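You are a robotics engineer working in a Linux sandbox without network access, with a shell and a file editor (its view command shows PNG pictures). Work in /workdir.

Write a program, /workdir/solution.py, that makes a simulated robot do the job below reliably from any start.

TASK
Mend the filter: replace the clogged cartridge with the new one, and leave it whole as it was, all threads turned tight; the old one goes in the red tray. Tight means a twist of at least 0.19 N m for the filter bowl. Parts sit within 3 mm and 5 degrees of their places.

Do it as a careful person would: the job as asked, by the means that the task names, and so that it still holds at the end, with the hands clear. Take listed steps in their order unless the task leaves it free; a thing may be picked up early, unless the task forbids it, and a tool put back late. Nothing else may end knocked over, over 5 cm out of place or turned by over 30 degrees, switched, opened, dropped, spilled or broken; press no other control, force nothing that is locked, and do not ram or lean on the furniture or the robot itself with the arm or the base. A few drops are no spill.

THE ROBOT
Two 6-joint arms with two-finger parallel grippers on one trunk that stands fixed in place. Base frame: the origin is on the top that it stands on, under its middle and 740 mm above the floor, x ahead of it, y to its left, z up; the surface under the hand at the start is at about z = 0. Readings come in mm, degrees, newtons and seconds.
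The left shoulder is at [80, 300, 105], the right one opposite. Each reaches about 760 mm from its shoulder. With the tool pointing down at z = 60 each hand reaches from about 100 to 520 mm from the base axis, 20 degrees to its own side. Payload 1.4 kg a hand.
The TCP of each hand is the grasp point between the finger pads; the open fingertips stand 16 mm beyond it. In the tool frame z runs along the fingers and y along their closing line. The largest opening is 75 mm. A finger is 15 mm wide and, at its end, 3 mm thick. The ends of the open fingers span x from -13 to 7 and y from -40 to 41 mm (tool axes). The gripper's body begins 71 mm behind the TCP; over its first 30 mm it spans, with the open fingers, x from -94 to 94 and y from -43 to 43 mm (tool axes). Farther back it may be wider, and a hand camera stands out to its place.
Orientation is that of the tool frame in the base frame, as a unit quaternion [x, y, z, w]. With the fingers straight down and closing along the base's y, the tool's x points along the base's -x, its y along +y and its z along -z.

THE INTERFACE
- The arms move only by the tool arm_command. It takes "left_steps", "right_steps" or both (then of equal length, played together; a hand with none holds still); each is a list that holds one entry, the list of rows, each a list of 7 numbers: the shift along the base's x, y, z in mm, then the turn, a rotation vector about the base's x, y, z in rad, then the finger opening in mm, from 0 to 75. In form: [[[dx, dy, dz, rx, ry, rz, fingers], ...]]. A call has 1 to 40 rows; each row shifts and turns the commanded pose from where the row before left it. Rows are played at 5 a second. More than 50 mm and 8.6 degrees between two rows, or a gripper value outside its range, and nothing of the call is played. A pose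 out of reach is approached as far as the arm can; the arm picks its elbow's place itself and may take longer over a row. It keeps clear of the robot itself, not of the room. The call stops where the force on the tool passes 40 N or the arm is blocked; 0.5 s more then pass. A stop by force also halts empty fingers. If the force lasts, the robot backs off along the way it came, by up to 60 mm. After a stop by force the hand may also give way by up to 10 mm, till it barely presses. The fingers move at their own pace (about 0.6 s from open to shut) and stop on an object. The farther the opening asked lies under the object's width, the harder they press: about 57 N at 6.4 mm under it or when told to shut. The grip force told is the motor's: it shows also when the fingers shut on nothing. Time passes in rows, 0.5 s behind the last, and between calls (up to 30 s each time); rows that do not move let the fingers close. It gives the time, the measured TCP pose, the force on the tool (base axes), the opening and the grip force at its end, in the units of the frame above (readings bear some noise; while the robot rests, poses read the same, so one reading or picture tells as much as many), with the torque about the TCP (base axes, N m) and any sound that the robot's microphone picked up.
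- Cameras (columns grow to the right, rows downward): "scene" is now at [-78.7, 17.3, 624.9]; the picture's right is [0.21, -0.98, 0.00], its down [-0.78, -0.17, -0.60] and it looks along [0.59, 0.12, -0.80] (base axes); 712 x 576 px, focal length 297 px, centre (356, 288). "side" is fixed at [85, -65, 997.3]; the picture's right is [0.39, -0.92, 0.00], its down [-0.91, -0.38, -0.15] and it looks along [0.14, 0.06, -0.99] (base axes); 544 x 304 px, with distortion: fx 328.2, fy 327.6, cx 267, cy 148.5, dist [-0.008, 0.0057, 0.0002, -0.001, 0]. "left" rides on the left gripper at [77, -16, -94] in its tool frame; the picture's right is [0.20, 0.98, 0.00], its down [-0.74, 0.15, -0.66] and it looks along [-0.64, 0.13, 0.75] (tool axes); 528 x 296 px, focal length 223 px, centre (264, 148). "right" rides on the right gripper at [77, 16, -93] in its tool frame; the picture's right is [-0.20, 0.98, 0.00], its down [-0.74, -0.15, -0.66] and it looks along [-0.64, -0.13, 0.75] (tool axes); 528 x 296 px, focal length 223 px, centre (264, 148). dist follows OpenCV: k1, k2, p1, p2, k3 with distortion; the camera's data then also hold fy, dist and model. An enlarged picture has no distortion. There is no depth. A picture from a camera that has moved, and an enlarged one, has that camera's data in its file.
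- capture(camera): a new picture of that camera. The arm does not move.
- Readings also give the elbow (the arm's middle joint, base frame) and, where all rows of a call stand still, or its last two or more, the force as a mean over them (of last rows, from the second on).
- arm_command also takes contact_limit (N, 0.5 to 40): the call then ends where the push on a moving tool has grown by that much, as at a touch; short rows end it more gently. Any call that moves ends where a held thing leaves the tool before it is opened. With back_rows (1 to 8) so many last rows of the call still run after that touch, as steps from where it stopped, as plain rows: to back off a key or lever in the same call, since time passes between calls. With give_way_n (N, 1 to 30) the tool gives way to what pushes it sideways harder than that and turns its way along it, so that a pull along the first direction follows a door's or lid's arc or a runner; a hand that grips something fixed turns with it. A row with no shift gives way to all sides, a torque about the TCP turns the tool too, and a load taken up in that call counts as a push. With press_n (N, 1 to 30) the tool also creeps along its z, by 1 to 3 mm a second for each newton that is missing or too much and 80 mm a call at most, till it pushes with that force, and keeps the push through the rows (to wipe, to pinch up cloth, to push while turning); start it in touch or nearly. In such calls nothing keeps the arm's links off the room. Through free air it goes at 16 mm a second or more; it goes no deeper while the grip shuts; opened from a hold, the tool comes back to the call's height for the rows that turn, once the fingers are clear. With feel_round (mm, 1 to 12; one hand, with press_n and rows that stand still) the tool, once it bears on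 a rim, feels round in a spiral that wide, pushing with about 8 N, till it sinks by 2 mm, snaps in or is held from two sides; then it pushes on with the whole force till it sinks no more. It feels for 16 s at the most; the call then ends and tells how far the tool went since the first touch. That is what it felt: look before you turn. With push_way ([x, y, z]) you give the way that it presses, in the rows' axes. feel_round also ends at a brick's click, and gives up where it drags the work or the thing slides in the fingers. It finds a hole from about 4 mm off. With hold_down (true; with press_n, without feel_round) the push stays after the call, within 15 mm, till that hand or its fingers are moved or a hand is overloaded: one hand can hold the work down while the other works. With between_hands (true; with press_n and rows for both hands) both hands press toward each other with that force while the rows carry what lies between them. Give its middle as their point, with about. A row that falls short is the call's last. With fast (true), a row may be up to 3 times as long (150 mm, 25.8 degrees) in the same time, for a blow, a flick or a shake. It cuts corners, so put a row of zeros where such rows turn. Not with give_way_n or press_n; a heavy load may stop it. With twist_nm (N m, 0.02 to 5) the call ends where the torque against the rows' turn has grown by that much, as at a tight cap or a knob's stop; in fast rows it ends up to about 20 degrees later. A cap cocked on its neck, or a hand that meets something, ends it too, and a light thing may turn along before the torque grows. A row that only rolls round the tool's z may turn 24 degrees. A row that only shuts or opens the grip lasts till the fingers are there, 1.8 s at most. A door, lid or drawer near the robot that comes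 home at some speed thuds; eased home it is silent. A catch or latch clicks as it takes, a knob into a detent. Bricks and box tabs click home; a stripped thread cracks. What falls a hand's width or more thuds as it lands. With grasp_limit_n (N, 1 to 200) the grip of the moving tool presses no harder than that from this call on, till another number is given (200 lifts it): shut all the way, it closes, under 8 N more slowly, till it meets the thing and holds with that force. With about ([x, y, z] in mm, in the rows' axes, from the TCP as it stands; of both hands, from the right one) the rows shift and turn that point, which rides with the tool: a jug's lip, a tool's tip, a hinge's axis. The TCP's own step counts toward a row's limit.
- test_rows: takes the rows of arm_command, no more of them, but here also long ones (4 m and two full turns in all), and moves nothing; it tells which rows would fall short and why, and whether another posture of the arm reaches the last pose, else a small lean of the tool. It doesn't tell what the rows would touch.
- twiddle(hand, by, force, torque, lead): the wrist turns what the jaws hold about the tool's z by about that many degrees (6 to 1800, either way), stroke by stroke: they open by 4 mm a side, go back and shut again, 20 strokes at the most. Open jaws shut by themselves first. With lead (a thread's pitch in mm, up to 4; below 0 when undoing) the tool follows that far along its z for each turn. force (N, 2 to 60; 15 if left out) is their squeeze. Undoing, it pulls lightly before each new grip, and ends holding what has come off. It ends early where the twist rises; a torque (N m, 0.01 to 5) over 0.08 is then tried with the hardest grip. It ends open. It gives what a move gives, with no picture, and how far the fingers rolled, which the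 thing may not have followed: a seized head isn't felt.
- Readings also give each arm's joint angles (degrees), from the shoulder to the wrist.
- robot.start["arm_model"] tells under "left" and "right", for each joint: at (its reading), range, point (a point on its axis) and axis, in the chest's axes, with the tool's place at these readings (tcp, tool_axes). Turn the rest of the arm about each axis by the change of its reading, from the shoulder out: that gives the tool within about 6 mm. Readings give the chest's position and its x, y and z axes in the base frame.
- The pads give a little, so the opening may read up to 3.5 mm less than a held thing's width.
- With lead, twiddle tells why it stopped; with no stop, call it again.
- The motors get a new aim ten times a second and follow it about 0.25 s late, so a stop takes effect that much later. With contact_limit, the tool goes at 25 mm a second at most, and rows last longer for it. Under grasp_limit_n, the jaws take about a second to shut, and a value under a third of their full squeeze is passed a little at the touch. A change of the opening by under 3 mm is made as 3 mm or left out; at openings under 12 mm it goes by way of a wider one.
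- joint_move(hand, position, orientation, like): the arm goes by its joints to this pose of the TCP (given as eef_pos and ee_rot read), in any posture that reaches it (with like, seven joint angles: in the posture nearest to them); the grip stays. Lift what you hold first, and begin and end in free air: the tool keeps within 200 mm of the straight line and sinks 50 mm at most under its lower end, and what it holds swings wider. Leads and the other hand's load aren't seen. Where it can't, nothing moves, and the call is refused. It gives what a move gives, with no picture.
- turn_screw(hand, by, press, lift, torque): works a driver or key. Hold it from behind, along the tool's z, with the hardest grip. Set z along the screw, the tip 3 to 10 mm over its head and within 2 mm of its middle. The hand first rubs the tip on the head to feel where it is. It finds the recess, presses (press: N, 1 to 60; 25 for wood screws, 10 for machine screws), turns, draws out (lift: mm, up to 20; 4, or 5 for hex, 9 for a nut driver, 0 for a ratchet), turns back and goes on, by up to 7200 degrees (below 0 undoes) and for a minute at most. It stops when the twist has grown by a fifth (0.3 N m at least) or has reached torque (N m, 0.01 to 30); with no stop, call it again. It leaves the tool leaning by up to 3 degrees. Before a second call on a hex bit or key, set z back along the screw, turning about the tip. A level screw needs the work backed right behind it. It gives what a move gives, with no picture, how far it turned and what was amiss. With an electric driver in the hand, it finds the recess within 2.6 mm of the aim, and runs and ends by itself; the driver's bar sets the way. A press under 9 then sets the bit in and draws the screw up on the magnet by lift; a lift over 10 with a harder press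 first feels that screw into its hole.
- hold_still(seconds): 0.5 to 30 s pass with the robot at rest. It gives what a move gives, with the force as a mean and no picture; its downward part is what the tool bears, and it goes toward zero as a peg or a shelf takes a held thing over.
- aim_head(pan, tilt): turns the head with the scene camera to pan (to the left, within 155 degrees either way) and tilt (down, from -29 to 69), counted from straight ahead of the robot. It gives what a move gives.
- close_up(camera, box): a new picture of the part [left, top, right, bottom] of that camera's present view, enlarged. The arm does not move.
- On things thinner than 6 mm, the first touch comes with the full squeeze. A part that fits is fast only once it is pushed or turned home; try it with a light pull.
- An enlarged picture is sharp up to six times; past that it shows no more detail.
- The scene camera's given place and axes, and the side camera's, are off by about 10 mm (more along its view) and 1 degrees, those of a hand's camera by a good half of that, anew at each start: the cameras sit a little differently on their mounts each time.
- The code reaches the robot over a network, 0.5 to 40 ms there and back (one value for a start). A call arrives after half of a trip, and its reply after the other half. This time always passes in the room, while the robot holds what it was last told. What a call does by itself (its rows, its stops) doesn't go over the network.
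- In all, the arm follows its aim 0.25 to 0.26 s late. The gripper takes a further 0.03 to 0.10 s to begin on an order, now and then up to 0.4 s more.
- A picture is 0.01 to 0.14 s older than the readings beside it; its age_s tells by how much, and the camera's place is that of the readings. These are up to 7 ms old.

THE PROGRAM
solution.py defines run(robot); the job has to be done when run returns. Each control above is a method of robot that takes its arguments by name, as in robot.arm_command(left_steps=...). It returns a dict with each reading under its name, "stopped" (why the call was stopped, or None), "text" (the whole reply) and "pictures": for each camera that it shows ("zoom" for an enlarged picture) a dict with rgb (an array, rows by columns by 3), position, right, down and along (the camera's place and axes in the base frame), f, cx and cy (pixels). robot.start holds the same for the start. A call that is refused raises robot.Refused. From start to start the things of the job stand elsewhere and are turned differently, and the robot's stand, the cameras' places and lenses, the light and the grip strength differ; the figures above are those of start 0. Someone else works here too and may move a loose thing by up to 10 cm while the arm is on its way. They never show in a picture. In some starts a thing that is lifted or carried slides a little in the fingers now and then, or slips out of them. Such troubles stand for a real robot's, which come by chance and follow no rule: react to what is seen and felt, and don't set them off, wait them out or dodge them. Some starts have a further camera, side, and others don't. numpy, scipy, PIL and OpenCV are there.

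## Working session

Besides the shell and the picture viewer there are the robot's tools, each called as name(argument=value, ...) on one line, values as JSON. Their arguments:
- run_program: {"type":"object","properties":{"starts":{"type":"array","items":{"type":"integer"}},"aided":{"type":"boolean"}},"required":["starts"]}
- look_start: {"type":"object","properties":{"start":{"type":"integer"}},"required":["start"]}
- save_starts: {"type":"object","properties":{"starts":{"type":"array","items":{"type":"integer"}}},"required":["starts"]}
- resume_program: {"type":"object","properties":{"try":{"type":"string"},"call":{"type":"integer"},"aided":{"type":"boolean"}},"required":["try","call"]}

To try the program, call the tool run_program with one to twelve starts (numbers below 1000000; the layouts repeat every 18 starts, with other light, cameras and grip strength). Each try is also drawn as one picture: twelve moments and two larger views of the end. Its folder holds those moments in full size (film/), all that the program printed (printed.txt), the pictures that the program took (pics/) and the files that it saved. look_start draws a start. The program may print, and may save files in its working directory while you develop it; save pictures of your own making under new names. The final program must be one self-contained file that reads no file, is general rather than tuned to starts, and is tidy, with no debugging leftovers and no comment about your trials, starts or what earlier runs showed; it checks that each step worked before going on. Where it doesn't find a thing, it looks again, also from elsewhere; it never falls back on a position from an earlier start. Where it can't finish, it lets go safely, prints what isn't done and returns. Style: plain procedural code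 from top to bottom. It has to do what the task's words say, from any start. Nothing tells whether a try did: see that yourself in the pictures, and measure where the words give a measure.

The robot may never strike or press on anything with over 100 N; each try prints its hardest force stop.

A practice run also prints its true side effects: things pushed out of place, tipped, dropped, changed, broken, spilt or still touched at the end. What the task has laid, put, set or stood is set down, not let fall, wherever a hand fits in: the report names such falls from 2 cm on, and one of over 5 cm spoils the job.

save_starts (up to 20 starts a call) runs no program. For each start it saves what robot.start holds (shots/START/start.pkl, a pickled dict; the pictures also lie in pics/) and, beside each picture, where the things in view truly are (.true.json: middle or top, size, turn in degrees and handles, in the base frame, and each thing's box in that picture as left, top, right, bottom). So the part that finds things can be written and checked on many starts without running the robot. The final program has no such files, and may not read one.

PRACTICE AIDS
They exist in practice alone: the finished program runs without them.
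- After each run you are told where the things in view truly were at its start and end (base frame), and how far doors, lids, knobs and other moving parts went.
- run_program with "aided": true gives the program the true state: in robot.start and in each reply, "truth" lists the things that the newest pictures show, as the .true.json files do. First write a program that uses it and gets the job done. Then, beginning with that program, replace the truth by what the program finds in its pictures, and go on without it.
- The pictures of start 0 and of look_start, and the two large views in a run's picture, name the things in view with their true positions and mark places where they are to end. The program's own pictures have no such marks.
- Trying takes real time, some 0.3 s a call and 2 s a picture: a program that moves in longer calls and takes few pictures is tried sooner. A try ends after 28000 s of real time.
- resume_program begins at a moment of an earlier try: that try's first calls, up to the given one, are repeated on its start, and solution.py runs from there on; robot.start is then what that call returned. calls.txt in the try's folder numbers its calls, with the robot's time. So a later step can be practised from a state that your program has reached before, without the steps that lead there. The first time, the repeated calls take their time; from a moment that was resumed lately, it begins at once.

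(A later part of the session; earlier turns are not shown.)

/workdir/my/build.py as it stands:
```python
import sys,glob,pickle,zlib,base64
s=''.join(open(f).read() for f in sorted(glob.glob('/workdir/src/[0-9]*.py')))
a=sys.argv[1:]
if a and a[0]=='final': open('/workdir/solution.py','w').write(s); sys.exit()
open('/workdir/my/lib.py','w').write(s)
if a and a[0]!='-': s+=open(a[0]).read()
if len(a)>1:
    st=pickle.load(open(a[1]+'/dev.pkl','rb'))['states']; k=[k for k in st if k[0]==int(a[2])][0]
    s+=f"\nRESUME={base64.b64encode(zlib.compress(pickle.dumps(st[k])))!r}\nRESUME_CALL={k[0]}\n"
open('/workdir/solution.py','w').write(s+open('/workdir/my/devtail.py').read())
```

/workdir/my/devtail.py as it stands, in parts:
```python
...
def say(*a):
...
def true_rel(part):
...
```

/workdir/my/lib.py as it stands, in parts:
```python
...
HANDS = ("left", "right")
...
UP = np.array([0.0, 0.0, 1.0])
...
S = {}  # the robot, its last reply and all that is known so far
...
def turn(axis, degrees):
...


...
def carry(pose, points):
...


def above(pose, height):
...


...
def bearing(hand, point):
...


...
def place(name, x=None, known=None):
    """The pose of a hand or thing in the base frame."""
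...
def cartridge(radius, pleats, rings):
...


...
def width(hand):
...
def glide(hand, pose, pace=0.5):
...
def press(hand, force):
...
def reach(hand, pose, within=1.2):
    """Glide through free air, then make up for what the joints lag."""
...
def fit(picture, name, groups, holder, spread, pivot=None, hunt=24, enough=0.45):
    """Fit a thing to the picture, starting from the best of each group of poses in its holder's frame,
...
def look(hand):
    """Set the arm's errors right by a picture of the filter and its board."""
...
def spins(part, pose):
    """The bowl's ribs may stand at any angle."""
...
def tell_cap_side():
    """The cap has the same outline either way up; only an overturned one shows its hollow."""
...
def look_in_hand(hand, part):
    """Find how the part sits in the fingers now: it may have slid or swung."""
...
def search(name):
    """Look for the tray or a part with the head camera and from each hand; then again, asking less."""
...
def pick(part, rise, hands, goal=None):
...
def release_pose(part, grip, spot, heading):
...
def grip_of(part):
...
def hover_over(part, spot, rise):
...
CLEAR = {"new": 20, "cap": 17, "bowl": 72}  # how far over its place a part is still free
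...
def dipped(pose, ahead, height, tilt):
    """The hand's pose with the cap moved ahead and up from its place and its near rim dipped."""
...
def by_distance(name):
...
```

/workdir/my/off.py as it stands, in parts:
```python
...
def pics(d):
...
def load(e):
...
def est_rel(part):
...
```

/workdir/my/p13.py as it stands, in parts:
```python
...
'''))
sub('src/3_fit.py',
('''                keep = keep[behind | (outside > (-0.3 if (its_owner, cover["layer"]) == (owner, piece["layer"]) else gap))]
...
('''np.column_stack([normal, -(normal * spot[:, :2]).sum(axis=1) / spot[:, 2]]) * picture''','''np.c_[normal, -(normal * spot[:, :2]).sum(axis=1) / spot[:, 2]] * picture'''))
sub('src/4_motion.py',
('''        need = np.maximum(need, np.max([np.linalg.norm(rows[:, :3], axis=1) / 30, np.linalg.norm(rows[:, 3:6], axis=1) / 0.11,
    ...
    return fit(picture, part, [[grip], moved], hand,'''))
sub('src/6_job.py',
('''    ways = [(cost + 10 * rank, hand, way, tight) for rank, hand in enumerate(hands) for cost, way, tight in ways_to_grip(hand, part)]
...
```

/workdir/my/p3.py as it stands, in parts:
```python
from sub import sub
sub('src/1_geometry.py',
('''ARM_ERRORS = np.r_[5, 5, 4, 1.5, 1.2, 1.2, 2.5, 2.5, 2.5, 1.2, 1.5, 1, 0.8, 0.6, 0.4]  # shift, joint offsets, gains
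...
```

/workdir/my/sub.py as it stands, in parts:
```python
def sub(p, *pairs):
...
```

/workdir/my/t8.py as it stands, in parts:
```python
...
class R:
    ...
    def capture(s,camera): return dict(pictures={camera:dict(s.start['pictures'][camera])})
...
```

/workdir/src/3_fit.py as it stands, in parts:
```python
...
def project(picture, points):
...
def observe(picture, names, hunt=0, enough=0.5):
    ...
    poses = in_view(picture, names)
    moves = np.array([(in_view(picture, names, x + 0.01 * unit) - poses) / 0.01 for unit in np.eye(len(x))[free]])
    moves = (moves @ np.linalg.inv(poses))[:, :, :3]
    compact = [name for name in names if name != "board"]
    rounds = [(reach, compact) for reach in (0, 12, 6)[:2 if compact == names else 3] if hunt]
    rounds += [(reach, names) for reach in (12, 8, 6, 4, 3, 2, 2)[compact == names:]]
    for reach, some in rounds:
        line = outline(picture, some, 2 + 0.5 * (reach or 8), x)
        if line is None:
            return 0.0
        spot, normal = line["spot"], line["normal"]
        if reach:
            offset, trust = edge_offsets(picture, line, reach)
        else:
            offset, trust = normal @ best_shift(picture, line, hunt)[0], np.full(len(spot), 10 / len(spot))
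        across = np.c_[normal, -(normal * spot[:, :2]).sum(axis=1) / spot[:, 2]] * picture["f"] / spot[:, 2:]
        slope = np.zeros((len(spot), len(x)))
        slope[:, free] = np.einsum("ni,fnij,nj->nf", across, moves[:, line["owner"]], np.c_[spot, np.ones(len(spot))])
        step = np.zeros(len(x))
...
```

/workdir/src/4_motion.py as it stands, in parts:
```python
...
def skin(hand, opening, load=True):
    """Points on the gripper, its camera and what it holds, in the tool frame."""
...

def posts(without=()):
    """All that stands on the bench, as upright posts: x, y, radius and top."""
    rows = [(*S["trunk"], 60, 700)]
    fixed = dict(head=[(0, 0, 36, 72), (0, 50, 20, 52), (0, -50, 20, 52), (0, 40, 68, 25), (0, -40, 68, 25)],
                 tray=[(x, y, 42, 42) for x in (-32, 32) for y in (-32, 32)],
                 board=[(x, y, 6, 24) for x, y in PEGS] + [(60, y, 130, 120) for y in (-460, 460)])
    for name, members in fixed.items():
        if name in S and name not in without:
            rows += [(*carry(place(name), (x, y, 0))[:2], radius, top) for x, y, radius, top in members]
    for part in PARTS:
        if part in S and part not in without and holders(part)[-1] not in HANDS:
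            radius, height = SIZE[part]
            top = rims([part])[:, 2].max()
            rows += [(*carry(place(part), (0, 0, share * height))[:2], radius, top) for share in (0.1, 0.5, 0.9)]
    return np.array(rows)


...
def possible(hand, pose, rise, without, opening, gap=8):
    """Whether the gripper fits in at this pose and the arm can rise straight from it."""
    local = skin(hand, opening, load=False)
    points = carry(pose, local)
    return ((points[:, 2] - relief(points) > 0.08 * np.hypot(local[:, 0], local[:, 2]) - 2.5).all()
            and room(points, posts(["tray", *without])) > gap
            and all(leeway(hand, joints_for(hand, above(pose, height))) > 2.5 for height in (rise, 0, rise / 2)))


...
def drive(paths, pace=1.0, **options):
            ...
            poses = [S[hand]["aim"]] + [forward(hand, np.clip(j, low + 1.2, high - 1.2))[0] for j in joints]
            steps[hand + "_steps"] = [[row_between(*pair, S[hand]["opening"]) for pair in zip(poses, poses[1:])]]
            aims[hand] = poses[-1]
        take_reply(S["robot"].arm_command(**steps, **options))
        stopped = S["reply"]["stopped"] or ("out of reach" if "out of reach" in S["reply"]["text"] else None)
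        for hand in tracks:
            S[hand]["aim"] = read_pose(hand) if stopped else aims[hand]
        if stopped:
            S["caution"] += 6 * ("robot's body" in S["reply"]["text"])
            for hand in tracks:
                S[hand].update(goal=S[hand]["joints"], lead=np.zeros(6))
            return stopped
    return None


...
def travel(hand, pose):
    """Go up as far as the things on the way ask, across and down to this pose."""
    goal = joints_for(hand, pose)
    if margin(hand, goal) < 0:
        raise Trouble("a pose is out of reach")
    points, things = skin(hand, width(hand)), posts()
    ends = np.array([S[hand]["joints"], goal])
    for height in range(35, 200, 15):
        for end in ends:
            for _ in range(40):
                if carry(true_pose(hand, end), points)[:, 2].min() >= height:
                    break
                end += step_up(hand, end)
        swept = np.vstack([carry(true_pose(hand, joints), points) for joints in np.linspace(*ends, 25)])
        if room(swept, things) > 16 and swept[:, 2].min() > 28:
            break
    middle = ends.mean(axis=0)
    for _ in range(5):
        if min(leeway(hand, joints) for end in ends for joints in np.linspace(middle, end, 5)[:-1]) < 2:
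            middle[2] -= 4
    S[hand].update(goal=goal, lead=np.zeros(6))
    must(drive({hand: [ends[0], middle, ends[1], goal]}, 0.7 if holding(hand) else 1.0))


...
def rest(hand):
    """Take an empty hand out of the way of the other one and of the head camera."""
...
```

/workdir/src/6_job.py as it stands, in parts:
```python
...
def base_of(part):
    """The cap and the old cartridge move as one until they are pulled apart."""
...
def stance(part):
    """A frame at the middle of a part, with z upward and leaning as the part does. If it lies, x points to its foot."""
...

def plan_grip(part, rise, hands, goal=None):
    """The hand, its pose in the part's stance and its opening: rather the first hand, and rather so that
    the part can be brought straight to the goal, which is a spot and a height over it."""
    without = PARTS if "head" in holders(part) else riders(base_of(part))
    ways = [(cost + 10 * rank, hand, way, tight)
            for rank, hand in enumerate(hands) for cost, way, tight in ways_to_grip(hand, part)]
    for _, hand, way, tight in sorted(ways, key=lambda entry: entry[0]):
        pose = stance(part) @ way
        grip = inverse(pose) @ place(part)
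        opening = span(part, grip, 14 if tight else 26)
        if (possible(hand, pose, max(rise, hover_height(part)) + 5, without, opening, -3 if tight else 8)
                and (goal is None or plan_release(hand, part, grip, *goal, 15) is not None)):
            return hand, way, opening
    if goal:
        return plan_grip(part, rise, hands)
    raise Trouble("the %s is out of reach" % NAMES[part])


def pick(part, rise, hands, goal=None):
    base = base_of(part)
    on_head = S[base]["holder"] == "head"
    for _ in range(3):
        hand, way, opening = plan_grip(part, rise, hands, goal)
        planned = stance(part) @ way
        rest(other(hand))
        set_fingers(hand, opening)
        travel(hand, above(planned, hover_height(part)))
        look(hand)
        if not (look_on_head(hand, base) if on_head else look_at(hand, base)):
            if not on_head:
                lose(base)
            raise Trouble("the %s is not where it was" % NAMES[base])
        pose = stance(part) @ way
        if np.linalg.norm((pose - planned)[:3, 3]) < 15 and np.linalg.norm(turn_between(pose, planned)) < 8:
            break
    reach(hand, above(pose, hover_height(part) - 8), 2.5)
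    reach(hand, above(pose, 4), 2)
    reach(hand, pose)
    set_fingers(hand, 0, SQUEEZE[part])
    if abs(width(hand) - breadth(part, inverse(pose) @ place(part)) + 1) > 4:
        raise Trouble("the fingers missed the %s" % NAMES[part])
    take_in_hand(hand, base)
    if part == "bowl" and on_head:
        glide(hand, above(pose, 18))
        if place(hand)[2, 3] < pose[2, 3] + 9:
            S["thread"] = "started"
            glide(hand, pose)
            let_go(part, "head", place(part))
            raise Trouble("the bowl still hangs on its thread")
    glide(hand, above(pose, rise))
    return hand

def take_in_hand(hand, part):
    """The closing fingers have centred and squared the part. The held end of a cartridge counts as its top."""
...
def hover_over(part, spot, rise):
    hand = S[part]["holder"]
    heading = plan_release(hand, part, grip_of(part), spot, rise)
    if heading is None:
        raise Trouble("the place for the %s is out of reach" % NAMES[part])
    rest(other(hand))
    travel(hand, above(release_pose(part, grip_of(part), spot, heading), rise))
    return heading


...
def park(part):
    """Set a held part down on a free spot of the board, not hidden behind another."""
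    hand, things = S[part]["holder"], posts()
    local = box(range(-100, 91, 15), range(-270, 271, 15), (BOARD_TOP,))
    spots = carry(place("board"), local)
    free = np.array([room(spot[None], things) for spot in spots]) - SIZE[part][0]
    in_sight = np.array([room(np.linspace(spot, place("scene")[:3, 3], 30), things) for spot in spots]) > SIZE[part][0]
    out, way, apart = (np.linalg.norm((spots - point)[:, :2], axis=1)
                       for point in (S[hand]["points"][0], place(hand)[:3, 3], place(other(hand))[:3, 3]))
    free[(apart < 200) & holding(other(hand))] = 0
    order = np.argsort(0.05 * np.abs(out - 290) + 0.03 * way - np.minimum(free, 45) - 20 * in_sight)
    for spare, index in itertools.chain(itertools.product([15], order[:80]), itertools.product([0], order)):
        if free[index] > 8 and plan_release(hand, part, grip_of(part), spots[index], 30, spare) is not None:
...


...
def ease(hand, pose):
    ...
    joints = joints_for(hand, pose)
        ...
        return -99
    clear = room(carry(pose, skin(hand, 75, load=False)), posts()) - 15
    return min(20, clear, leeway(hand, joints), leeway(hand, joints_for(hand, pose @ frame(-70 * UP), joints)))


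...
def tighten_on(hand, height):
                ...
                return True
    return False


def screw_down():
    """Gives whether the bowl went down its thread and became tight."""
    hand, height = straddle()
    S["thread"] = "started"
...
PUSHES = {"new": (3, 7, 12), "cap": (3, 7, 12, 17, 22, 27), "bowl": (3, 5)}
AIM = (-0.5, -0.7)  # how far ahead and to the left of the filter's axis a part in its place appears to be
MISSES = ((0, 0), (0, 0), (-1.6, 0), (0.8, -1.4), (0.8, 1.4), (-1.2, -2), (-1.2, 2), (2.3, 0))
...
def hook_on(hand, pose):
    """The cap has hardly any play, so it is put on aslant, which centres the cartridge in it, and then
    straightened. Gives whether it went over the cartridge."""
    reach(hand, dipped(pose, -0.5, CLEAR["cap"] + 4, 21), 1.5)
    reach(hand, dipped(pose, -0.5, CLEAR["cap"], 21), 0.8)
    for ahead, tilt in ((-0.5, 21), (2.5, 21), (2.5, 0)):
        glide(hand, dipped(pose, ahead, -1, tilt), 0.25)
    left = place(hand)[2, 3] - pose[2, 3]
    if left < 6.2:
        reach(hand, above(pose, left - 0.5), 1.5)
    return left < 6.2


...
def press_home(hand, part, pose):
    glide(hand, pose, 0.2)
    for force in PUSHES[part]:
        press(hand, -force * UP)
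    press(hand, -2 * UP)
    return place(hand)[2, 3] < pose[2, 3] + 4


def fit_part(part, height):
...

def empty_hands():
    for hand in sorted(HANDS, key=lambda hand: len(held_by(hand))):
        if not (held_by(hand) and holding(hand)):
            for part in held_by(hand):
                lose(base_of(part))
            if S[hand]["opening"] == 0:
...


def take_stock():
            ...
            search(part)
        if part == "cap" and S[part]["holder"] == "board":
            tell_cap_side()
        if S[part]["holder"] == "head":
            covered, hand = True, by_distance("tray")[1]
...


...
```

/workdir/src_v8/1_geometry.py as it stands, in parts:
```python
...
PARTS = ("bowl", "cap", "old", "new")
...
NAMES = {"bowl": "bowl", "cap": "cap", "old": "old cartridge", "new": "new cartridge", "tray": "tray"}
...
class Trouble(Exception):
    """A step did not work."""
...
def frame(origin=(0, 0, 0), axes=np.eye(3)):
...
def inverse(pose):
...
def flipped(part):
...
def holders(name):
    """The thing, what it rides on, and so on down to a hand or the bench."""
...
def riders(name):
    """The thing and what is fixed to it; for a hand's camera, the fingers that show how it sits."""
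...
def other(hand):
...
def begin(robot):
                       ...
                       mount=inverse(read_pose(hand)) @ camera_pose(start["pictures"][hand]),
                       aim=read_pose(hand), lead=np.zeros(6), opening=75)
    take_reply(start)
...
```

```bash
cd /workdir; cat > my/tr.py <<'E'
import sys,glob,re,ast
for p in sys.argv[1:]:
  for d in glob.glob(f'runs/{p}*'):
    R={}
    for l in open(d+'/log.txt'):
        m=re.search(r'TRIAL (\w) (\(.*?\)) (\S+) (.*)',l)
        if m:
            c,t,n=ast.literal_eval(m[4]); R.setdefault(m[1],[]).append(f"{float(m[3]):4.1f}/{c[2]-126:.0f}/{n}".ljust(11))
    print(d)
    for k,v in R.items(): print(' ',k,*v)
E
python3 my/tr.py 047 048 049
```

```text
runs/047_start306
  A  3.7/4/8     7.6/8/0     2.6/3/6    10.8/12/4   10.9/13/4   10.9/13/4   10.3/12/4  
  B  8.3/9/8     7.4/9/8    14.3/17/3    9.7/12/4   10.7/13/4   11.0/12/4   10.2/12/4  
  C  4.2/4/8     5.3/7/8    10.6/13/0   10.7/12/5   11.0/13/4   10.5/12/4   10.6/12/4  
  D  3.7/4/8     7.6/7/8    10.6/13/5    9.7/12/4   10.9/13/5   10.7/12/4    9.5/12/3  
runs/048_start308
  A  5.8/6/0   
  B  3.7/4/8   
  C  3.8/4/8   
  D 12.6/14/3  
runs/049_start313
  A  7.7/8/0     7.6/8/0     3.7/4/7   
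  B  3.0/4/9     3.6/4/8     7.9/9/9   
  C  2.8/4/6     7.8/8/0     3.8/4/7   
  D  8.2/9/8     3.9/4/8    14.4/16/26 
```

```bash
cd /workdir; ls runs/045_start306 | tr '\n' ' '; grep -l "(-0.5, 21), (2.5, 21), (2.5, 0)" src_v*/6_job.py | tr '\n' ' '; grep -h "^AIM\|^MISSES" src_v*/6_job.py | cut -c1-90 | uniq; cat > my/a3.py <<'E'
from off import *
from multiprocessing import Pool
def one(d):
    try: P=pics(d)
    except Exception: return []
    L=open(d+'/log.txt').read().split('\n'); out=[]; k=0; last=-99
    import re
    ev=[(int(m[1]),l) for l in L if (m:=re.match(r'\[(\d+) ',l))]
    for e,e2,e3 in zip(P,P[1:],P[2:]):
        if e['stack'][-2:]==['fit_part','look'] and e2['stack'][-1]=='look_in_hand' and e['state']['cap']['holder'] in HANDS and 'new cartridge' in e['truth'] and 'centring cap' in e['truth']:
            k=k+1 if e['n']==last else 0; last=e3['n']
            seg=[l for n,l in ev if e2['n']<n<=e3['n']]
            if not any('reach' in l for l in seg): continue
            p2=load(e2); hand=S['cap']['holder']; fit.__globals__['take_picture']=lambda *a:p2
            try: look_in_hand(hand,'cap')
            except Exception: continue
            R=turn(UP,-np.degrees(np.arctan2(-place(hand)[1,0],-place(hand)[0,0])))
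            T=e['truth']; true=R@(np.array(T['centring cap']['centre'])-T['new cartridge']['centre']-35*UP)
            err=R@(carry(place('cap'),8*UP)-carry(place('head'),126*UP))-true
            offs=[np.array(re.search(r'off \[(.*?)\]',l)[1].split(),float) for l in seg if 'reach(' in l]
            if len(offs)<2: continue
            ok=any('press(' in l for l in seg); seat=ok and not any('TROUBLE' in l for n,l in ev if e3['n']<=n<=e3['n']+1)
            out.append((int(d.split('/')[-1][:3]),k,*(np.add(AIM,MISSES[k%8])-err[:2]+(R@offs[1])[:2]),ok,seat,T['new cartridge']['tilt']%180))
    return out
if __name__=='__main__':
    A=np.array([r for o in Pool(2).imap(one,[d for d in sorted(glob.glob('/workdir/runs/0*')) if 24<=int(d.split('/')[-1][:3])<=45]) for r in o]); np.save('a3.npy',A)
    print(len(A),np.unique(A[:,0],return_counts=True))
    for k in range(8): m=A[A[:,1]==k]; print('try',k,len(m),m[:,4].sum(),m[:,5].sum())
    for a in np.arange(-4,3.5,1): m=A[(np.abs(A[:,2]-a)<=.5)&(np.abs(A[:,3])<1.1)]; print('ahead',a,len(m),m[:,4].sum(),m[:,5].sum())
    for a in np.arange(-2.4,2.5,.8): m=A[(np.abs(A[:,3]-a)<=.4)&(np.abs(A[:,2]+.5)<1.6)]; print('left',round(a,1),len(m),m[:,4].sum(),m[:,5].sum())
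E
cd my; OMP_NUM_THREADS=1 timeout 560 python3 a3.py
```

```text
calls.txt dev.pkl film film.png log.txt pics printed.txt solution.py src_v4/6_job.py src_v5/6_job.py src_v6/6_job.py src_v7/6_job.py src_v8/6_job.py AIM = (-0.5, -0.7)  # how far ahead and to the left of the filter's axis a part in its pla
MISSES = ((0, 0), (0, 0), (-1.6, 0), (0.8, -1.4), (0.8, 1.4), (-1.2, -2), (-1.2, 2), (2.3,
AIM = (-0.5, -0.7)  # how far ahead and to the left of the filter's axis a part in its pla
MISSES = ((0, 0), (0, 0), (-1.6, 0), (0.8, -1.4), (0.8, 1.4), (-1.2, -2), (-1.2, 2), (2.3,
AIM = (-0.5, -0.7)  # how far ahead and to the left of the filter's axis a part in its pla
MISSES = ((0, 0), (0, 0), (-1.6, 0), (0.8, -1.4), (0.8, 1.4), (-1.2, -2), (-1.2, 2), (2.3,
AIM = (-0.5, -0.7)  # how far ahead and to the left of the filter's axis a part in its pla
MISSES = ((0, 0), (0, 0), (-1.6, 0), (0.8, -1.4), (0.8, 1.4), (-1.2, -2), (-1.2, 2), (2.3,
253 (array([32., 33., 41., 42., 43., 44., 45.]), array([  8,  26, 166,   1,   2,   7,  43]))
try 0 61 22.0 20.0
try 1 39 8.0 8.0
try 2 31 3.0 3.0
try 3 28 1.0 1.0
try 4 27 2.0 2.0
try 5 25 3.0 3.0
try 6 22 2.0 2.0
try 7 20 0.0 0.0
ahead -4.0 2 0.0 0.0
ahead -3.0 6 1.0 1.0
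ahead -2.0 16 8.0 8.0
ahead -1.0 33 14.0 14.0
ahead 0.0 35 9.0 8.0
ahead 1.0 32 2.0 2.0
ahead 2.0 21 2.0 2.0
ahead 3.0 8 0.0 0.0
left -2.4 9 0.0 0.0
left -1.6 19 1.0 1.0
left -0.8 40 10.0 10.0
left 0.0 39 9.0 9.0
left 0.8 23 8.0 7.0
left 1.6 12 0.0 0.0
left 2.4 2 0.0 0.0
```

```bash
cd /workdir; cat > my/e46.py <<'E'

WAYS=dict(E=[(-3.5,9,21),(4,9,21),(4,4,0),(0,3.5,0)],F=[(-3.5,7,21),(3,7,21),(3,2.5,0),(0,3.5,0)],
 G=[(-3.5,7,14),(4,7,14),(4,3.5,0),(0,3.5,0)])
OFFS=((0,0),(1.5,0),(-1.5,0),(0,1.5),(0,-1.5),(1,1),(1,-1))
def peek(tag):
    S['robot'].capture(camera='right'); c,n=true_rel('cap'),true_rel('new'); R=turn(UP,-bearing('right',place('head')[:3,3]))
    say('PEEK',tag,R@c[0],c[1],n and R@n[0],n and n[1])
    return ((R@c[0]).round(1).tolist(),c[1],n and n[1]),n
def resumed():
    part,height='cap',118
    spot, rise = carry(place("head"), height * UP), CLEAR[part] + 8
    hand = pick(part, 30, by_distance("tray")[::-1], (spot, rise))
    look_in_hand(hand, part)
    heading = hover_over(part, spot, rise)
    for miss in OFFS:
      for name,way in WAYS.items():
        look(hand); look_in_hand(hand, part)
        spot = carry(place("head"), height * UP) + turn(UP, heading) @ (*np.add(AIM, miss), 0)
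        pose = release_pose(part, grip_of(part), spot, heading)
        reach(hand, dipped(pose, way[0][0], CLEAR["cap"] + 2, way[0][2]), 1)
        for step in way:
            glide(hand, dipped(pose, *step), 0.25)
            if miss==(0,0): peek(step)
        left = place(hand)[2, 3] - pose[2, 3]; a,_=peek('end')
        say('TRIAL',name,miss,round(left,1),a)
        glide(hand, above(pose, rise)); _,n=peek('up')
        if n and (n[0][2]>92 or n[1]%180>2): say('PEEK stuck'); return
E
python3 my/multi.py my/e46.py 045_start306:215 045_start308:208 045_start313:211 045_start320:226
```

```text
(no output)
```

resume_program(try="045_start306", call=215, aided=true)

```text
start 306: the program ran to its end; ended at 316 s after 31 calls; force stops 0; side effects: centring cap is still touched; picture: runs/050_start306/film.png
truly, at the start (base frame, mm): new cartridge middle [211.0, -148.0, 47.0], turned 58.0 degrees; centring cap middle [250.0, 0.0, 126.0], turned -90.0 degrees; filter bowl middle [250.0, 0.0, 98.0], turned -90.0 degrees; clogged cartridge middle [250.0, 0.0, 91.0], turned -90.0 degrees; scrap tray top [260.0, 205.0, 16.0], turned -90.0 degrees; teal t-shirt middle [389.0, -408.0, 29.0], its own corners (two of the hem, then the upper outer ends) [[443.0, -392.0, 1.0], [431.0, -455.0, 1.0], [397.0, -508.0, 2.0], [344.0, -392.0, 1.0]], the middle of its top edge [394.0, -462.0, 27.0], 21% lying open; red tray middle [260.0, 205.0, 27.0], turned -90.0 degrees; yellow t-shirt middle [476.0, 456.0, 35.0], its own corners (two of the hem, then the upper outer ends) [[572.0, 470.0, 2.0], [485.0, 490.0, 2.0], [400.0, 523.0, 1.0], [515.0, 369.0, 1.0]], the middle of its top edge [390.0, 406.0, 9.0], 22% lying open; filter leaflet middle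 [567.0, 15.0, 133.0], turned -89.0 degrees; filter parts board middle [295.0, 0.0, 12.0], turned -90.0 degrees; filter head middle [250.0, 0.0, 42.0], turned -90.0 degrees
truly, at the end (base frame, mm): new cartridge middle [249.0, -2.0, 113.0], turned 72.0 degrees; centring cap middle [251.0, 1.0, 151.0], turned -164.0 degrees; filter bowl middle [291.0, -262.0, 53.0], turned -96.0 degrees; clogged cartridge middle [259.0, 206.0, 51.0], turned 87.0 degrees; scrap tray top [260.0, 205.0, 16.0], turned -90.0 degrees; filter head middle [251.0, 0.0, 42.0], turned -90.0 degrees; filter parts board middle [295.0, 0.0, 12.0], turned -90.0 degrees; red tray middle [260.0, 205.0, 27.0], turned -90.0 degrees; yellow t-shirt middle [476.0, 456.0, 35.0], its own corners (two of the hem, then the upper outer ends) [[572.0, 470.0, 2.0], [485.0, 490.0, 2.0], [400.0, 523.0, 1.0], [515.0, 369.0, 1.0]], the middle of its top edge [390.0, 406.0, 9.0], 22% lying open; filter leaflet middle [567.0, 15.0, 133.0], turned -89.0 degrees
```

resume_program(try="045_start313", call=211, aided=true)

```text
start 313: the program ran to its end; ended at 317 s after 28 calls; force stops 0; side effects: centring cap is still touched; picture: runs/051_start313/film.png
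truly, at the start (base frame, mm): new cartridge middle [246.0, -207.0, 47.0], turned 12.0 degrees; centring cap middle [250.0, 50.0, 126.0], turned -90.0 degrees; filter bowl middle [250.0, 50.0, 98.0], turned -90.0 degrees; clogged cartridge middle [250.0, 50.0, 91.0], turned -90.0 degrees; scrap tray top [260.0, 255.0, 16.0], turned -90.0 degrees; teal t-shirt middle [389.0, -358.0, 29.0], its own corners (two of the hem, then the upper outer ends) [[443.0, -342.0, 1.0], [431.0, -405.0, 1.0], [397.0, -458.0, 2.0], [344.0, -342.0, 1.0]], the middle of its top edge [394.0, -412.0, 27.0], 21% lying open; red tray middle [260.0, 255.0, 27.0], turned -90.0 degrees; yellow t-shirt middle [476.0, 506.0, 35.0], its own corners (two of the hem, then the upper outer ends) [[572.0, 520.0, 2.0], [485.0, 540.0, 2.0], [400.0, 573.0, 1.0], [515.0, 419.0, 1.0]], the middle of its top edge [390.0, 456.0, 9.0], 22% lying open; filter parts board middle [295.0, 50.0, 12.0], turned -90.0 degrees; filter head middle [250.0, 50.0, 42.0], turned -90.0 degrees; filter leaflet middle [567.0, 43.0, 133.0], turned -89.0 degrees
truly, at the end (base frame, mm): new cartridge middle [249.0, 48.0, 113.0], turned 48.0 degrees; centring cap middle [250.0, 51.0, 152.0], turned -90.0 degrees; filter bowl middle [329.0, -132.0, 53.0], turned -92.0 degrees; clogged cartridge middle [257.0, 254.0, 51.0], turned 109.0 degrees; scrap tray top [260.0, 255.0, 16.0], turned -90.0 degrees; filter head middle [250.0, 49.0, 42.0], turned -90.0 degrees; filter parts board middle [295.0, 50.0, 12.0], turned -90.0 degrees; red tray middle [260.0, 255.0, 27.0], turned -90.0 degrees; yellow t-shirt middle [476.0, 506.0, 35.0], its own corners (two of the hem, then the upper outer ends) [[572.0, 520.0, 2.0], [485.0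, 540.0, 2.0], [400.0, 573.0, 1.0], [515.0, 419.0, 1.0]], the middle of its top edge [390.0, 456.0, 9.0], 22% lying open; filter leaflet middle [567.0, 43.0, 133.0], turned -89.0 degrees
```

```bash
cd /workdir; python3 my/tr.py 050 051; for r in 050 051; do grep PEEK runs/${r}*/log.txt | grep -v "PEEK end\|PEEK up" | sed -E 's/^\[([0-9]+) [0-9.]+\] +PEEK//; s/  +/ /g' | cut -c1-100; done
```

```text
runs/050_start306
  E  5.3/5/5   
runs/051_start313
  E  5.4/5/3   
 (-3.5, 9, 21) [ -4.6 1.9 134. ] 22 [ 0. 0. 91.] 0
 (4, 9, 21) [ -1.9 1.2 133. ] 22 [ 0.9 0.5 91. ] 1
 (4, 4, 0) [ 5.3 0.9 131. ] 2 [ 2.2 0.2 92. ] 5
 (0, 3.5, 0) [ 4.5 0.4 131. ] 2 [ 1.7 1. 92. ] 5
 stuck
 (-3.5, 9, 21) [ -6.7 -0.2 133. ] 21 [-0.5 0.9 91. ] 0
 (4, 9, 21) [ -0.9 -0.5 133. ] 21 [ 0.9 0.5 92. ] 2
 (4, 4, 0) [ 4.9 1.5 131. ] 0 [ 2.2 0.1 92. ] 4
 (0, 3.5, 0) [ 4. 1. 131.] 1 [ 2.2 0.1 92. ] 3
 stuck
```

```bash
cd /workdir; python3 - <<'E'
p='my/e46.py'; s=open(p).read()
s=s[s.index('def peek'):]
s='''
WAYS=dict(E=[(-3.5,9,21),(4,9,21),(4,4,0),(0,3.5,0)],F=[(-3.5,7,21),(3,7,21),(2,3,0),(0,3.5,0)])
OFFS=((1.5,0),(-1.5,0),(0,1.5),(0,-1.5),(1,1),(1,-1),(0,0),(-1.5,1.5),(-1.5,-1.5),(0,2.5),(0,-2.5))
'''+s.replace("            if miss==(0,0): peek(step)\n","").replace('''        glide(hand, above(pose, rise)); _,n=peek('up')
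        if n and (n[0][2]>92 or n[1]%180>2): say('PEEK stuck'); return
''','''        for k in range(3):
            if left<7: glide(hand,dipped(pose,0,3,0),0.25); glide(hand,dipped(pose,-2,7+k,24),0.25)
            glide(hand,dipped(pose,-3,17,22),0.25); _,n=peek('up')
            if not(n and (n[0][2]>92 or n[1]%180>2)): break
        else: say('PEEK stuck'); return
        glide(hand, above(pose, rise))
''')
open(p,'w').write(s)
E
python3 my/multi.py my/e46.py 045_start306:215 045_start308:208 045_start313:211 045_start320:226
```

```text
(no output)
```

resume_program(try="045_start306", call=215, aided=true)

```text
start 306: the program ran to its end; ended at 711 s after 312 calls; force stops 0; side effects: centring cap is still touched; picture: runs/052_start306/film.png
truly, at the start (base frame, mm): new cartridge middle [211.0, -148.0, 47.0], turned 58.0 degrees; centring cap middle [250.0, 0.0, 126.0], turned -90.0 degrees; filter bowl middle [250.0, 0.0, 98.0], turned -90.0 degrees; clogged cartridge middle [250.0, 0.0, 91.0], turned -90.0 degrees; scrap tray top [260.0, 205.0, 16.0], turned -90.0 degrees; teal t-shirt middle [389.0, -408.0, 29.0], its own corners (two of the hem, then the upper outer ends) [[443.0, -392.0, 1.0], [431.0, -455.0, 1.0], [397.0, -508.0, 2.0], [344.0, -392.0, 1.0]], the middle of its top edge [394.0, -462.0, 27.0], 21% lying open; red tray middle [260.0, 205.0, 27.0], turned -90.0 degrees; yellow t-shirt middle [476.0, 456.0, 35.0], its own corners (two of the hem, then the upper outer ends) [[572.0, 470.0, 2.0], [485.0, 490.0, 2.0], [400.0, 523.0, 1.0], [515.0, 369.0, 1.0]], the middle of its top edge [390.0, 406.0, 9.0], 22% lying open; filter leaflet middle [567.0, 15.0, 133.0], turned -89.0 degrees; filter parts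 board middle [295.0, 0.0, 12.0], turned -90.0 degrees; filter head middle [250.0, 0.0, 42.0], turned -90.0 degrees
truly, at the end (base frame, mm): new cartridge middle [252.0, 0.0, 91.0], turned 75.0 degrees; centring cap middle [254.0, -1.0, 155.0], turned -166.0 degrees; filter bowl middle [291.0, -262.0, 53.0], turned -96.0 degrees; clogged cartridge middle [259.0, 206.0, 51.0], turned 87.0 degrees; scrap tray top [260.0, 205.0, 16.0], turned -90.0 degrees; filter head middle [251.0, 0.0, 42.0], turned -90.0 degrees; filter parts board middle [295.0, 0.0, 12.0], turned -90.0 degrees; red tray middle [260.0, 205.0, 27.0], turned -90.0 degrees; yellow t-shirt middle [476.0, 456.0, 35.0], its own corners (two of the hem, then the upper outer ends) [[572.0, 470.0, 2.0], [485.0, 490.0, 2.0], [400.0, 523.0, 1.0], [515.0, 369.0, 1.0]], the middle of its top edge [390.0, 406.0, 9.0], 22% lying open; filter leaflet middle [567.0, 15.0, 133.0], turned -89.0 degrees; teal t-shirt middle [389.0, -408.0, 29.0], its own corners (two of the hem, then the upper outer ends) [[443.0, -392.0, 1.0], [431.0, -455.0, 1.0], [397.0, -508.0, 2.0], [344.0, -392.0, 1.0]], the middle of its top edge [394.0, -462.0, 27.0], 21% lying open
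```

resume_program(try="045_start308", call=208, aided=true)

```text
start 308: the program ran to its end; ended at 361 s after 51 calls; force stops 0; side effects: centring cap is still touched; picture: runs/053_start308/film.png
truly, at the start (base frame, mm): new cartridge middle [328.0, -241.0, 47.0], turned -56.0 degrees; centring cap middle [300.0, -50.0, 126.0], turned -90.0 degrees; filter bowl middle [300.0, -50.0, 98.0], turned -90.0 degrees; clogged cartridge middle [300.0, -50.0, 91.0], turned -90.0 degrees; scrap tray top [310.0, 155.0, 16.0], turned -90.0 degrees; yellow t-shirt middle [526.0, 406.0, 35.0], its own corners (two of the hem, then the upper outer ends) [[622.0, 420.0, 2.0], [535.0, 440.0, 2.0], [450.0, 473.0, 1.0], [565.0, 319.0, 1.0]], the middle of its top edge [440.0, 356.0, 9.0], 22% lying open; red tray middle [310.0, 155.0, 27.0], turned -90.0 degrees; teal t-shirt middle [439.0, -458.0, 29.0], its own corners (two of the hem, then the upper outer ends) [[493.0, -442.0, 1.0], [481.0, -505.0, 1.0], [447.0, -558.0, 2.0], [394.0, -442.0, 1.0]], the middle of its top edge [444.0, -512.0, 27.0], 21% lying open; filter parts board middle [345.0, -50.0, 12.0], turned -90.0 degrees; filter head middle [300.0, -50.0, 42.0], turned -90.0 degrees; filter leaflet middle [608.0, -49.0, 133.0], turned -85.0 degrees
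truly, at the end (base frame, mm): new cartridge middle [299.0, -53.0, 100.0], turned -21.0 degrees; centring cap middle [295.0, -56.0, 139.0], turned -9.0 degrees; filter bowl middle [409.0, -186.0, 53.0], turned -93.0 degrees; clogged cartridge middle [309.0, 156.0, 51.0], turned 87.0 degrees; scrap tray top [310.0, 155.0, 16.0], turned -90.0 degrees; filter head middle [301.0, -50.0, 42.0], turned -90.0 degrees; filter parts board middle [345.0, -50.0, 12.0], turned -90.0 degrees; red tray middle [310.0, 155.0, 27.0], turned -90.0 degrees; filter leaflet middle [608.0, -49.0, 133.0], turned -85.0 degrees; yellow t-shirt middle [526.0, 406.0, 35.0], its own corners (two of the hem, then the upper outer ends) [[622.0, 420.0, 2.0], [535.0, 440.0, 2.0], [450.0, 473.0, 1.0], [565.0, 319.0, 1.0]], the middle of its top edge [440.0, 356.0, 9.0], 22% lying open; teal t-shirt middle [439.0, -458.0, 29.0], its own corners (two of the hem, then the upper outer ends) [[493.0, -442.0, 1.0], [481.0, -505.0, 1.0], [447.0, -558.0, 2.0], [394.0, -442.0, 1.0]], the middle of its top edge [444.0, -512.0, 27.0], 21% lying open
```

```bash
cd /workdir; python3 my/tr.py 052 053; grep -c "PEEK up" runs/05[23]*/log.txt; grep "stuck\|Trouble" runs/05[23]*/log.txt | cut -c1-150
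```

```text
runs/052_start306
  E  6.7/4/8     3.3/3/0     4.2/5/0     5.0/5/2     4.7/5/2     4.9/5/4     4.8/5/2     3.5/4/0     4.5/5/0     4.9/5/1     3.9/5/0   
  F  4.9/5/3     3.9/5/0     3.9/5/0     4.6/5/3     4.8/5/4     4.6/5/3     4.6/5/0     5.7/6/0     5.3/6/0     4.9/6/0     6.1/7/1   
runs/053_start308
  E  8.6/8/0   
  F  5.2/5/4   
runs/052_start306/log.txt:22
runs/053_start308/log.txt:4
runs/053_start308/log.txt:[259 361.1]  PEEK stuck
```

```bash
cd /workdir; cat > my/p14.py <<'E'
from sub import sub
sub('src/1_geometry.py',
('''lead=np.zeros(6), opening=75)''','''lead=np.zeros(6), opening=75, failed=[])'''))
sub('src/3_fit.py',
('''        if line is None:
            return 0.0
''','''        if line is None and some != names:
            continue
        if line is None:
            return 0.0
'''))
sub('src/4_motion.py',
('''def posts(without=()):
    """All that stands on the bench, as upright posts: x, y, radius and top."""
    rows = [(*S["trunk"], 60, 700)]
''','''def posts(hand, without=()):
    """All that stands in this hand's way, as upright posts: x, y, radius and top."""
    rows = [(*S["trunk"], 60, 700), (*S[other(hand)]["points"][0, :2], 62 + S["caution"], 700)]
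'''),
('''posts(["tray", *without])''','''posts(hand, ["tray", *without])'''),
('''6 * ("robot's body" in S["reply"]["text"])''','''6 * ("would meet" in S["reply"]["text"])'''),
('''skin(hand, width(hand)), posts()''','''skin(hand, width(hand)), posts(hand)'''))
sub('src/6_job.py',
('''    ways = [(cost + 10 * rank, hand, way, tight)
''','''    ways = [(cost + 10 * rank + 60 * failures(hand, base @ way), hand, way, tight)
'''),
('''    without = PARTS if "head" in holders(part) else riders(base_of(part))
''','''    without, base = PARTS if "head" in holders(part) else riders(base_of(part)), stance(part)
'''),
('''        pose = stance(part) @ way
        grip = inverse''','''        pose = base @ way
        grip = inverse'''),
('''def plan_grip(''','''def failures(hand, pose):
    """How often a grip much like this one has come to nothing."""
    return sum((np.abs(pose - failed)[:3] < (0.3, 0.3, 0.3, 15)).all() for failed in S[hand]["failed"])


def plan_grip('''),
('''        planned = stance(part) @ way
''','''        planned = stance(part) @ way
        S[hand]["failed"].append(planned)
'''),
('''    take_in_hand(hand, base)
    if part''','''    take_in_hand(hand, base)
    S[hand]["failed"].pop()
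    if part'''),
('''    hand, things = S[part]["holder"], posts()
''','''    hand = S[part]["holder"]
    things = posts(hand)
'''),
('''load=False)), posts()) - 15''','''load=False)), posts(hand)) - 15'''),
('''    """The cap has hardly any play, so it is put on aslant, which centres the cartridge in it, and then
    straightened. Gives whether it went over the cartridge."""
    reach(hand, dipped(pose, -0.5, CLEAR["cap"] + 4, 21), 1.5)
    reach(hand, dipped(pose, -0.5, CLEAR["cap"], 21), 0.8)
    for ahead, tilt in ((-0.5, 21), (2.5, 21), (2.5, 0)):
        glide(hand, dipped(pose, ahead, -1, tilt), 0.25)
    left = place(hand)[2, 3] - pose[2, 3]
    if left < 6.2:
        reach(hand, above(pose, left - 0.5), 1.5)
    return left < 6.2
''','''    """The cap has hardly any play. Its dipped rim is drawn against the cartridge without pressing down, which
    centres the cartridge in it; then it is levelled. Gives whether it went over the cartridge."""
    reach(hand, dipped(pose, -3.5, CLEAR["cap"] + 2, 21), 1)
    for ahead, height, tilt in ((-3.5, 7.5, 21), (4, 7.5, 21), (3.5, 3.5, 0)):
        glide(hand, dipped(pose, ahead, height, tilt), 0.25)
    reach(hand, above(pose, place(hand)[2, 3] - pose[2, 3] - 0.5), 1.5)
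    glide(hand, pose, 0.2)
    miss = (place(hand) - pose)[:3, 3]
    return miss[2] < 6.2 and np.hypot(*miss[:2]) < 4.5
'''),
('''    glide(hand, pose, 0.2)
    for force in PUSHES[part]:
        press(hand, -force * UP)
''','''    for force in PUSHES[part]:
        press(hand, -force * UP)
        if place(hand)[2, 3] < pose[2, 3] - 8 - 0.4 * force:
            glide(hand, above(pose, CLEAR[part]))
            raise Trouble("the %s gave way under the push" % NAMES[part])
'''),
('''            return False
    return True


def press_home''','''            return False
    glide(hand, pose, 0.2)
    return True


def press_home'''),
('''        if part == "cap" and S[part]["holder"] == "board":
            tell_cap_side()
''','''        if part in OVERTURNED and S[part]["holder"] == "board":
            tell_side(part)
'''),
('''        empty_hands()
    except (Trouble, S["robot"].Refused):
        for hand in filter''','''        empty_hands()
        for hand in HANDS:
            rest(hand)
    except (Trouble, S["robot"].Refused):
        for hand in filter'''))
E
PYTHONPATH=my python3 my/p14.py; python3 my/build.py -; cd my; cat > a4.py <<'E'
from off import *
import copy,re
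from multiprocessing import Pool
G=fit.__globals__
def one(d):
    out=[]
    for e in pics(d):
        T=e['truth']; st=e['stack']
        if st[-1]=='look_on_head' and e['state']['cap']['holder']=='head' and e['state']['new']['holder']=='head' and e['state']['bowl']['holder']=='board' and 'centring cap' in T and T['centring cap']['centre'][2]>120 and st[-2] in('fit_part','take_stock','pick'):
            p=load(e)
            if p['f']<300: continue
            r=[]
            for play in (0.6,4):
                load(e); sh=fit(p,'cap',[[frame((118+k)*UP)] for k in (0,4.5,9)],'head',[.6,.6,3,play,play,4],None,8,.4); c,t=est_rel('cap'); r+=[round(float(v),2) for v in (sh,c[2],t)]
            out.append(('cap',d[-3:],e['n'],p['camera'][0],T['centring cap']['centre'][2],T['centring cap']['tilt'],r))
        if st[-2:]==['take_stock','look_at'] or st[-2:]==['find_part','look_at']:
            t=T.get('filter bowl'); p=load(e)
            if t is None or t['tilt']%180>1 or t['centre'][2]>60 or p['camera']!='scene' or 'filter head' not in T and 0: continue
            H=e['state']; c=np.array(t['centre'],float)-HEAD[d]+place('head')[:3,3]; px=project(p,carry(inverse(place('scene')),c))
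            if np.abs(px-np.array(p['rgb'].shape[1::-1])/2).max()>60: continue
            pose=inverse(place('board'))@frame(c-40.5*UP); r=[]
            for q in (pose,pose@flipped('bowl')):
                load(e); s=[]
                for k in range(2):
                    s.append(round(float(fit(p,'bowl',[spins('bowl',q)],'board',[6,6,.5,.7,.7,6],carry(q,40*UP),36,.2)),2)); q=inverse(place('board'))@place('bowl')
                r.append(s)
            out.append(('bowl',d[-3:],e['n'],t['tilt'],r))
    return out
D=sorted(glob.glob('/workdir/runs/045_*')+glob.glob('/workdir/runs/041_*'))
HEAD={}
for d in D:
    HEAD[d]=next(np.array(e['truth']['filter head']['centre'])*(1,1,0) for e in pics(d) if 'filter head' in e['truth'])
if __name__=='__main__':
    R=[r for o in Pool(2).imap(one,D) for r in o]; seen=set()
    for r in sorted(R,key=lambda r:r[0]):
        k=(r[0],r[1],r[3] if r[0]=='bowl' else r[5]>3 and r[2])
        if k not in seen: print(*r); seen.add(k)
E
OMP_NUM_THREADS=1 timeout 560 python3 a4.py
```

```text
bowl 208 124 0 [[0.73, 0.74], [0.6, 0.6]]
bowl 210 128 0 [[0.67, 0.68], [0.55, 0.55]]
bowl 211 148 0 [[0.7, 0.71], [0.72, 0.71]]
bowl 212 177 0 [[0.7, 0.73], [0.66, 0.65]]
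bowl 213 201 0 [[0.75, 0.76], [0.66, 0.66]]
bowl 214 210 0 [[0.44, 0.47], [0.33, 0.36]]
bowl 215 178 0 [[0.64, 0.66], [0.53, 0.54]]
bowl 216 152 0 [[0.74, 0.75], [0.53, 0.54]]
bowl 217 187 0 [[0.64, 0.65], [0.67, 0.67]]
bowl 219 118 0 [[0.62, 0.65], [0.66, 0.66]]
bowl 306 322 0 [[0.55, 0.57], [0.57, 0.57]]
bowl 308 247 0 [[0.66, 0.7], [0.69, 0.68]]
bowl 319 198 0 [[0.75, 0.76], [0.66, 0.66]]
bowl 321 245 0 [[0.73, 0.75], [0.6, 0.59]]
bowl 322 268 0 [[0.51, 0.52], [0.42, 0.62]]
bowl 322 329 180 [[0.57, 0.59], [0.79, 0.73]]
cap 208 290 r 126.0 0 [0.97, 125.65, 0.15, 0.9, 125.68, 0.92]
cap 209 470 r 126.0 1 [0.82, 126.36, 0.1, 0.85, 126.38, 0.29]
cap 210 260 r 126.0 0 [0.9, 124.77, 0.14, 0.89, 124.67, 1.11]
cap 213 414 r 128.0 9 [0.56, 127.23, 0.19, 0.84, 128.23, 7.89]
cap 213 436 s 128.0 9 [0.58, 126.01, 0.2, 1.0, 125.41, 8.04]
cap 213 439 r 128.0 9 [0.53, 128.2, 0.16, 0.96, 127.84, 8.45]
cap 214 328 r 126.0 0 [0.97, 126.63, 0.19, 0.92, 126.77, 1.25]
cap 215 330 r 126.0 1 [0.93, 125.5, 0.09, 0.94, 125.48, 0.47]
cap 216 316 r 126.0 0 [0.96, 124.9, 0.27, 0.95, 124.6, 1.84]
cap 217 257 r 126.0 0 [0.88, 125.01, 0.24, 0.91, 124.89, 1.94]
cap 218 310 r 126.0 1 [0.79, 125.83, 0.25, 0.82, 125.58, 2.53]
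cap 219 339 r 126.0 0 [0.83, 124.75, 0.23, 0.82, 124.96, 1.43]
cap 306 580 r 126.0 0 [0.69, 124.82, 0.48, 0.7, 124.57, 1.37]
cap 307 274 r 126.0 0 [0.95, 125.37, 0.43, 0.94, 124.9, 1.58]
cap 308 242 r 128.0 10 [0.48, 132.37, 0.18, 0.94, 128.64, 10.1]
cap 308 248 s 128.0 10 [0.57, 127.13, 0.14, 1.0, 126.71, 8.84]
cap 308 251 r 128.0 10 [0.46, 132.42, 0.11, 0.96, 128.35, 10.25]
cap 308 257 r 128.0 10 [0.57, 128.45, 0.2, 0.94, 129.19, 10.46]
cap 308 493 r 126.0 1 [0.76, 126.34, 0.15, 0.85, 126.39, 2.01]
cap 309 306 r 126.0 0 [0.92, 124.34, 0.22, 0.91, 124.2, 0.78]
cap 313 274 r 126.0 0 [0.97, 125.59, 0.2, 0.98, 125.51, 0.6]
cap 315 264 r 126.0 0 [0.86, 125.11, 0.14, 0.82, 124.8, 1.86]
cap 316 288 r 128.0 7 [0.57, 128.83, 0.43, 0.91, 128.71, 7.35]
cap 320 264 r 126.0 1 [0.96, 125.46, 0.19, 0.97, 125.79, 0.88]
cap 321 300 r 126.0 0 [0.78, 125.51, 0.26, 0.8, 125.54, 2.04]
cap 322 256 r 126.0 0 [0.86, 125.97, 0.21, 0.82, 125.68, 2.63]
cap 323 261 r 126.0 1 [0.95, 125.4, 0.31, 0.94, 125.13, 1.34]
```

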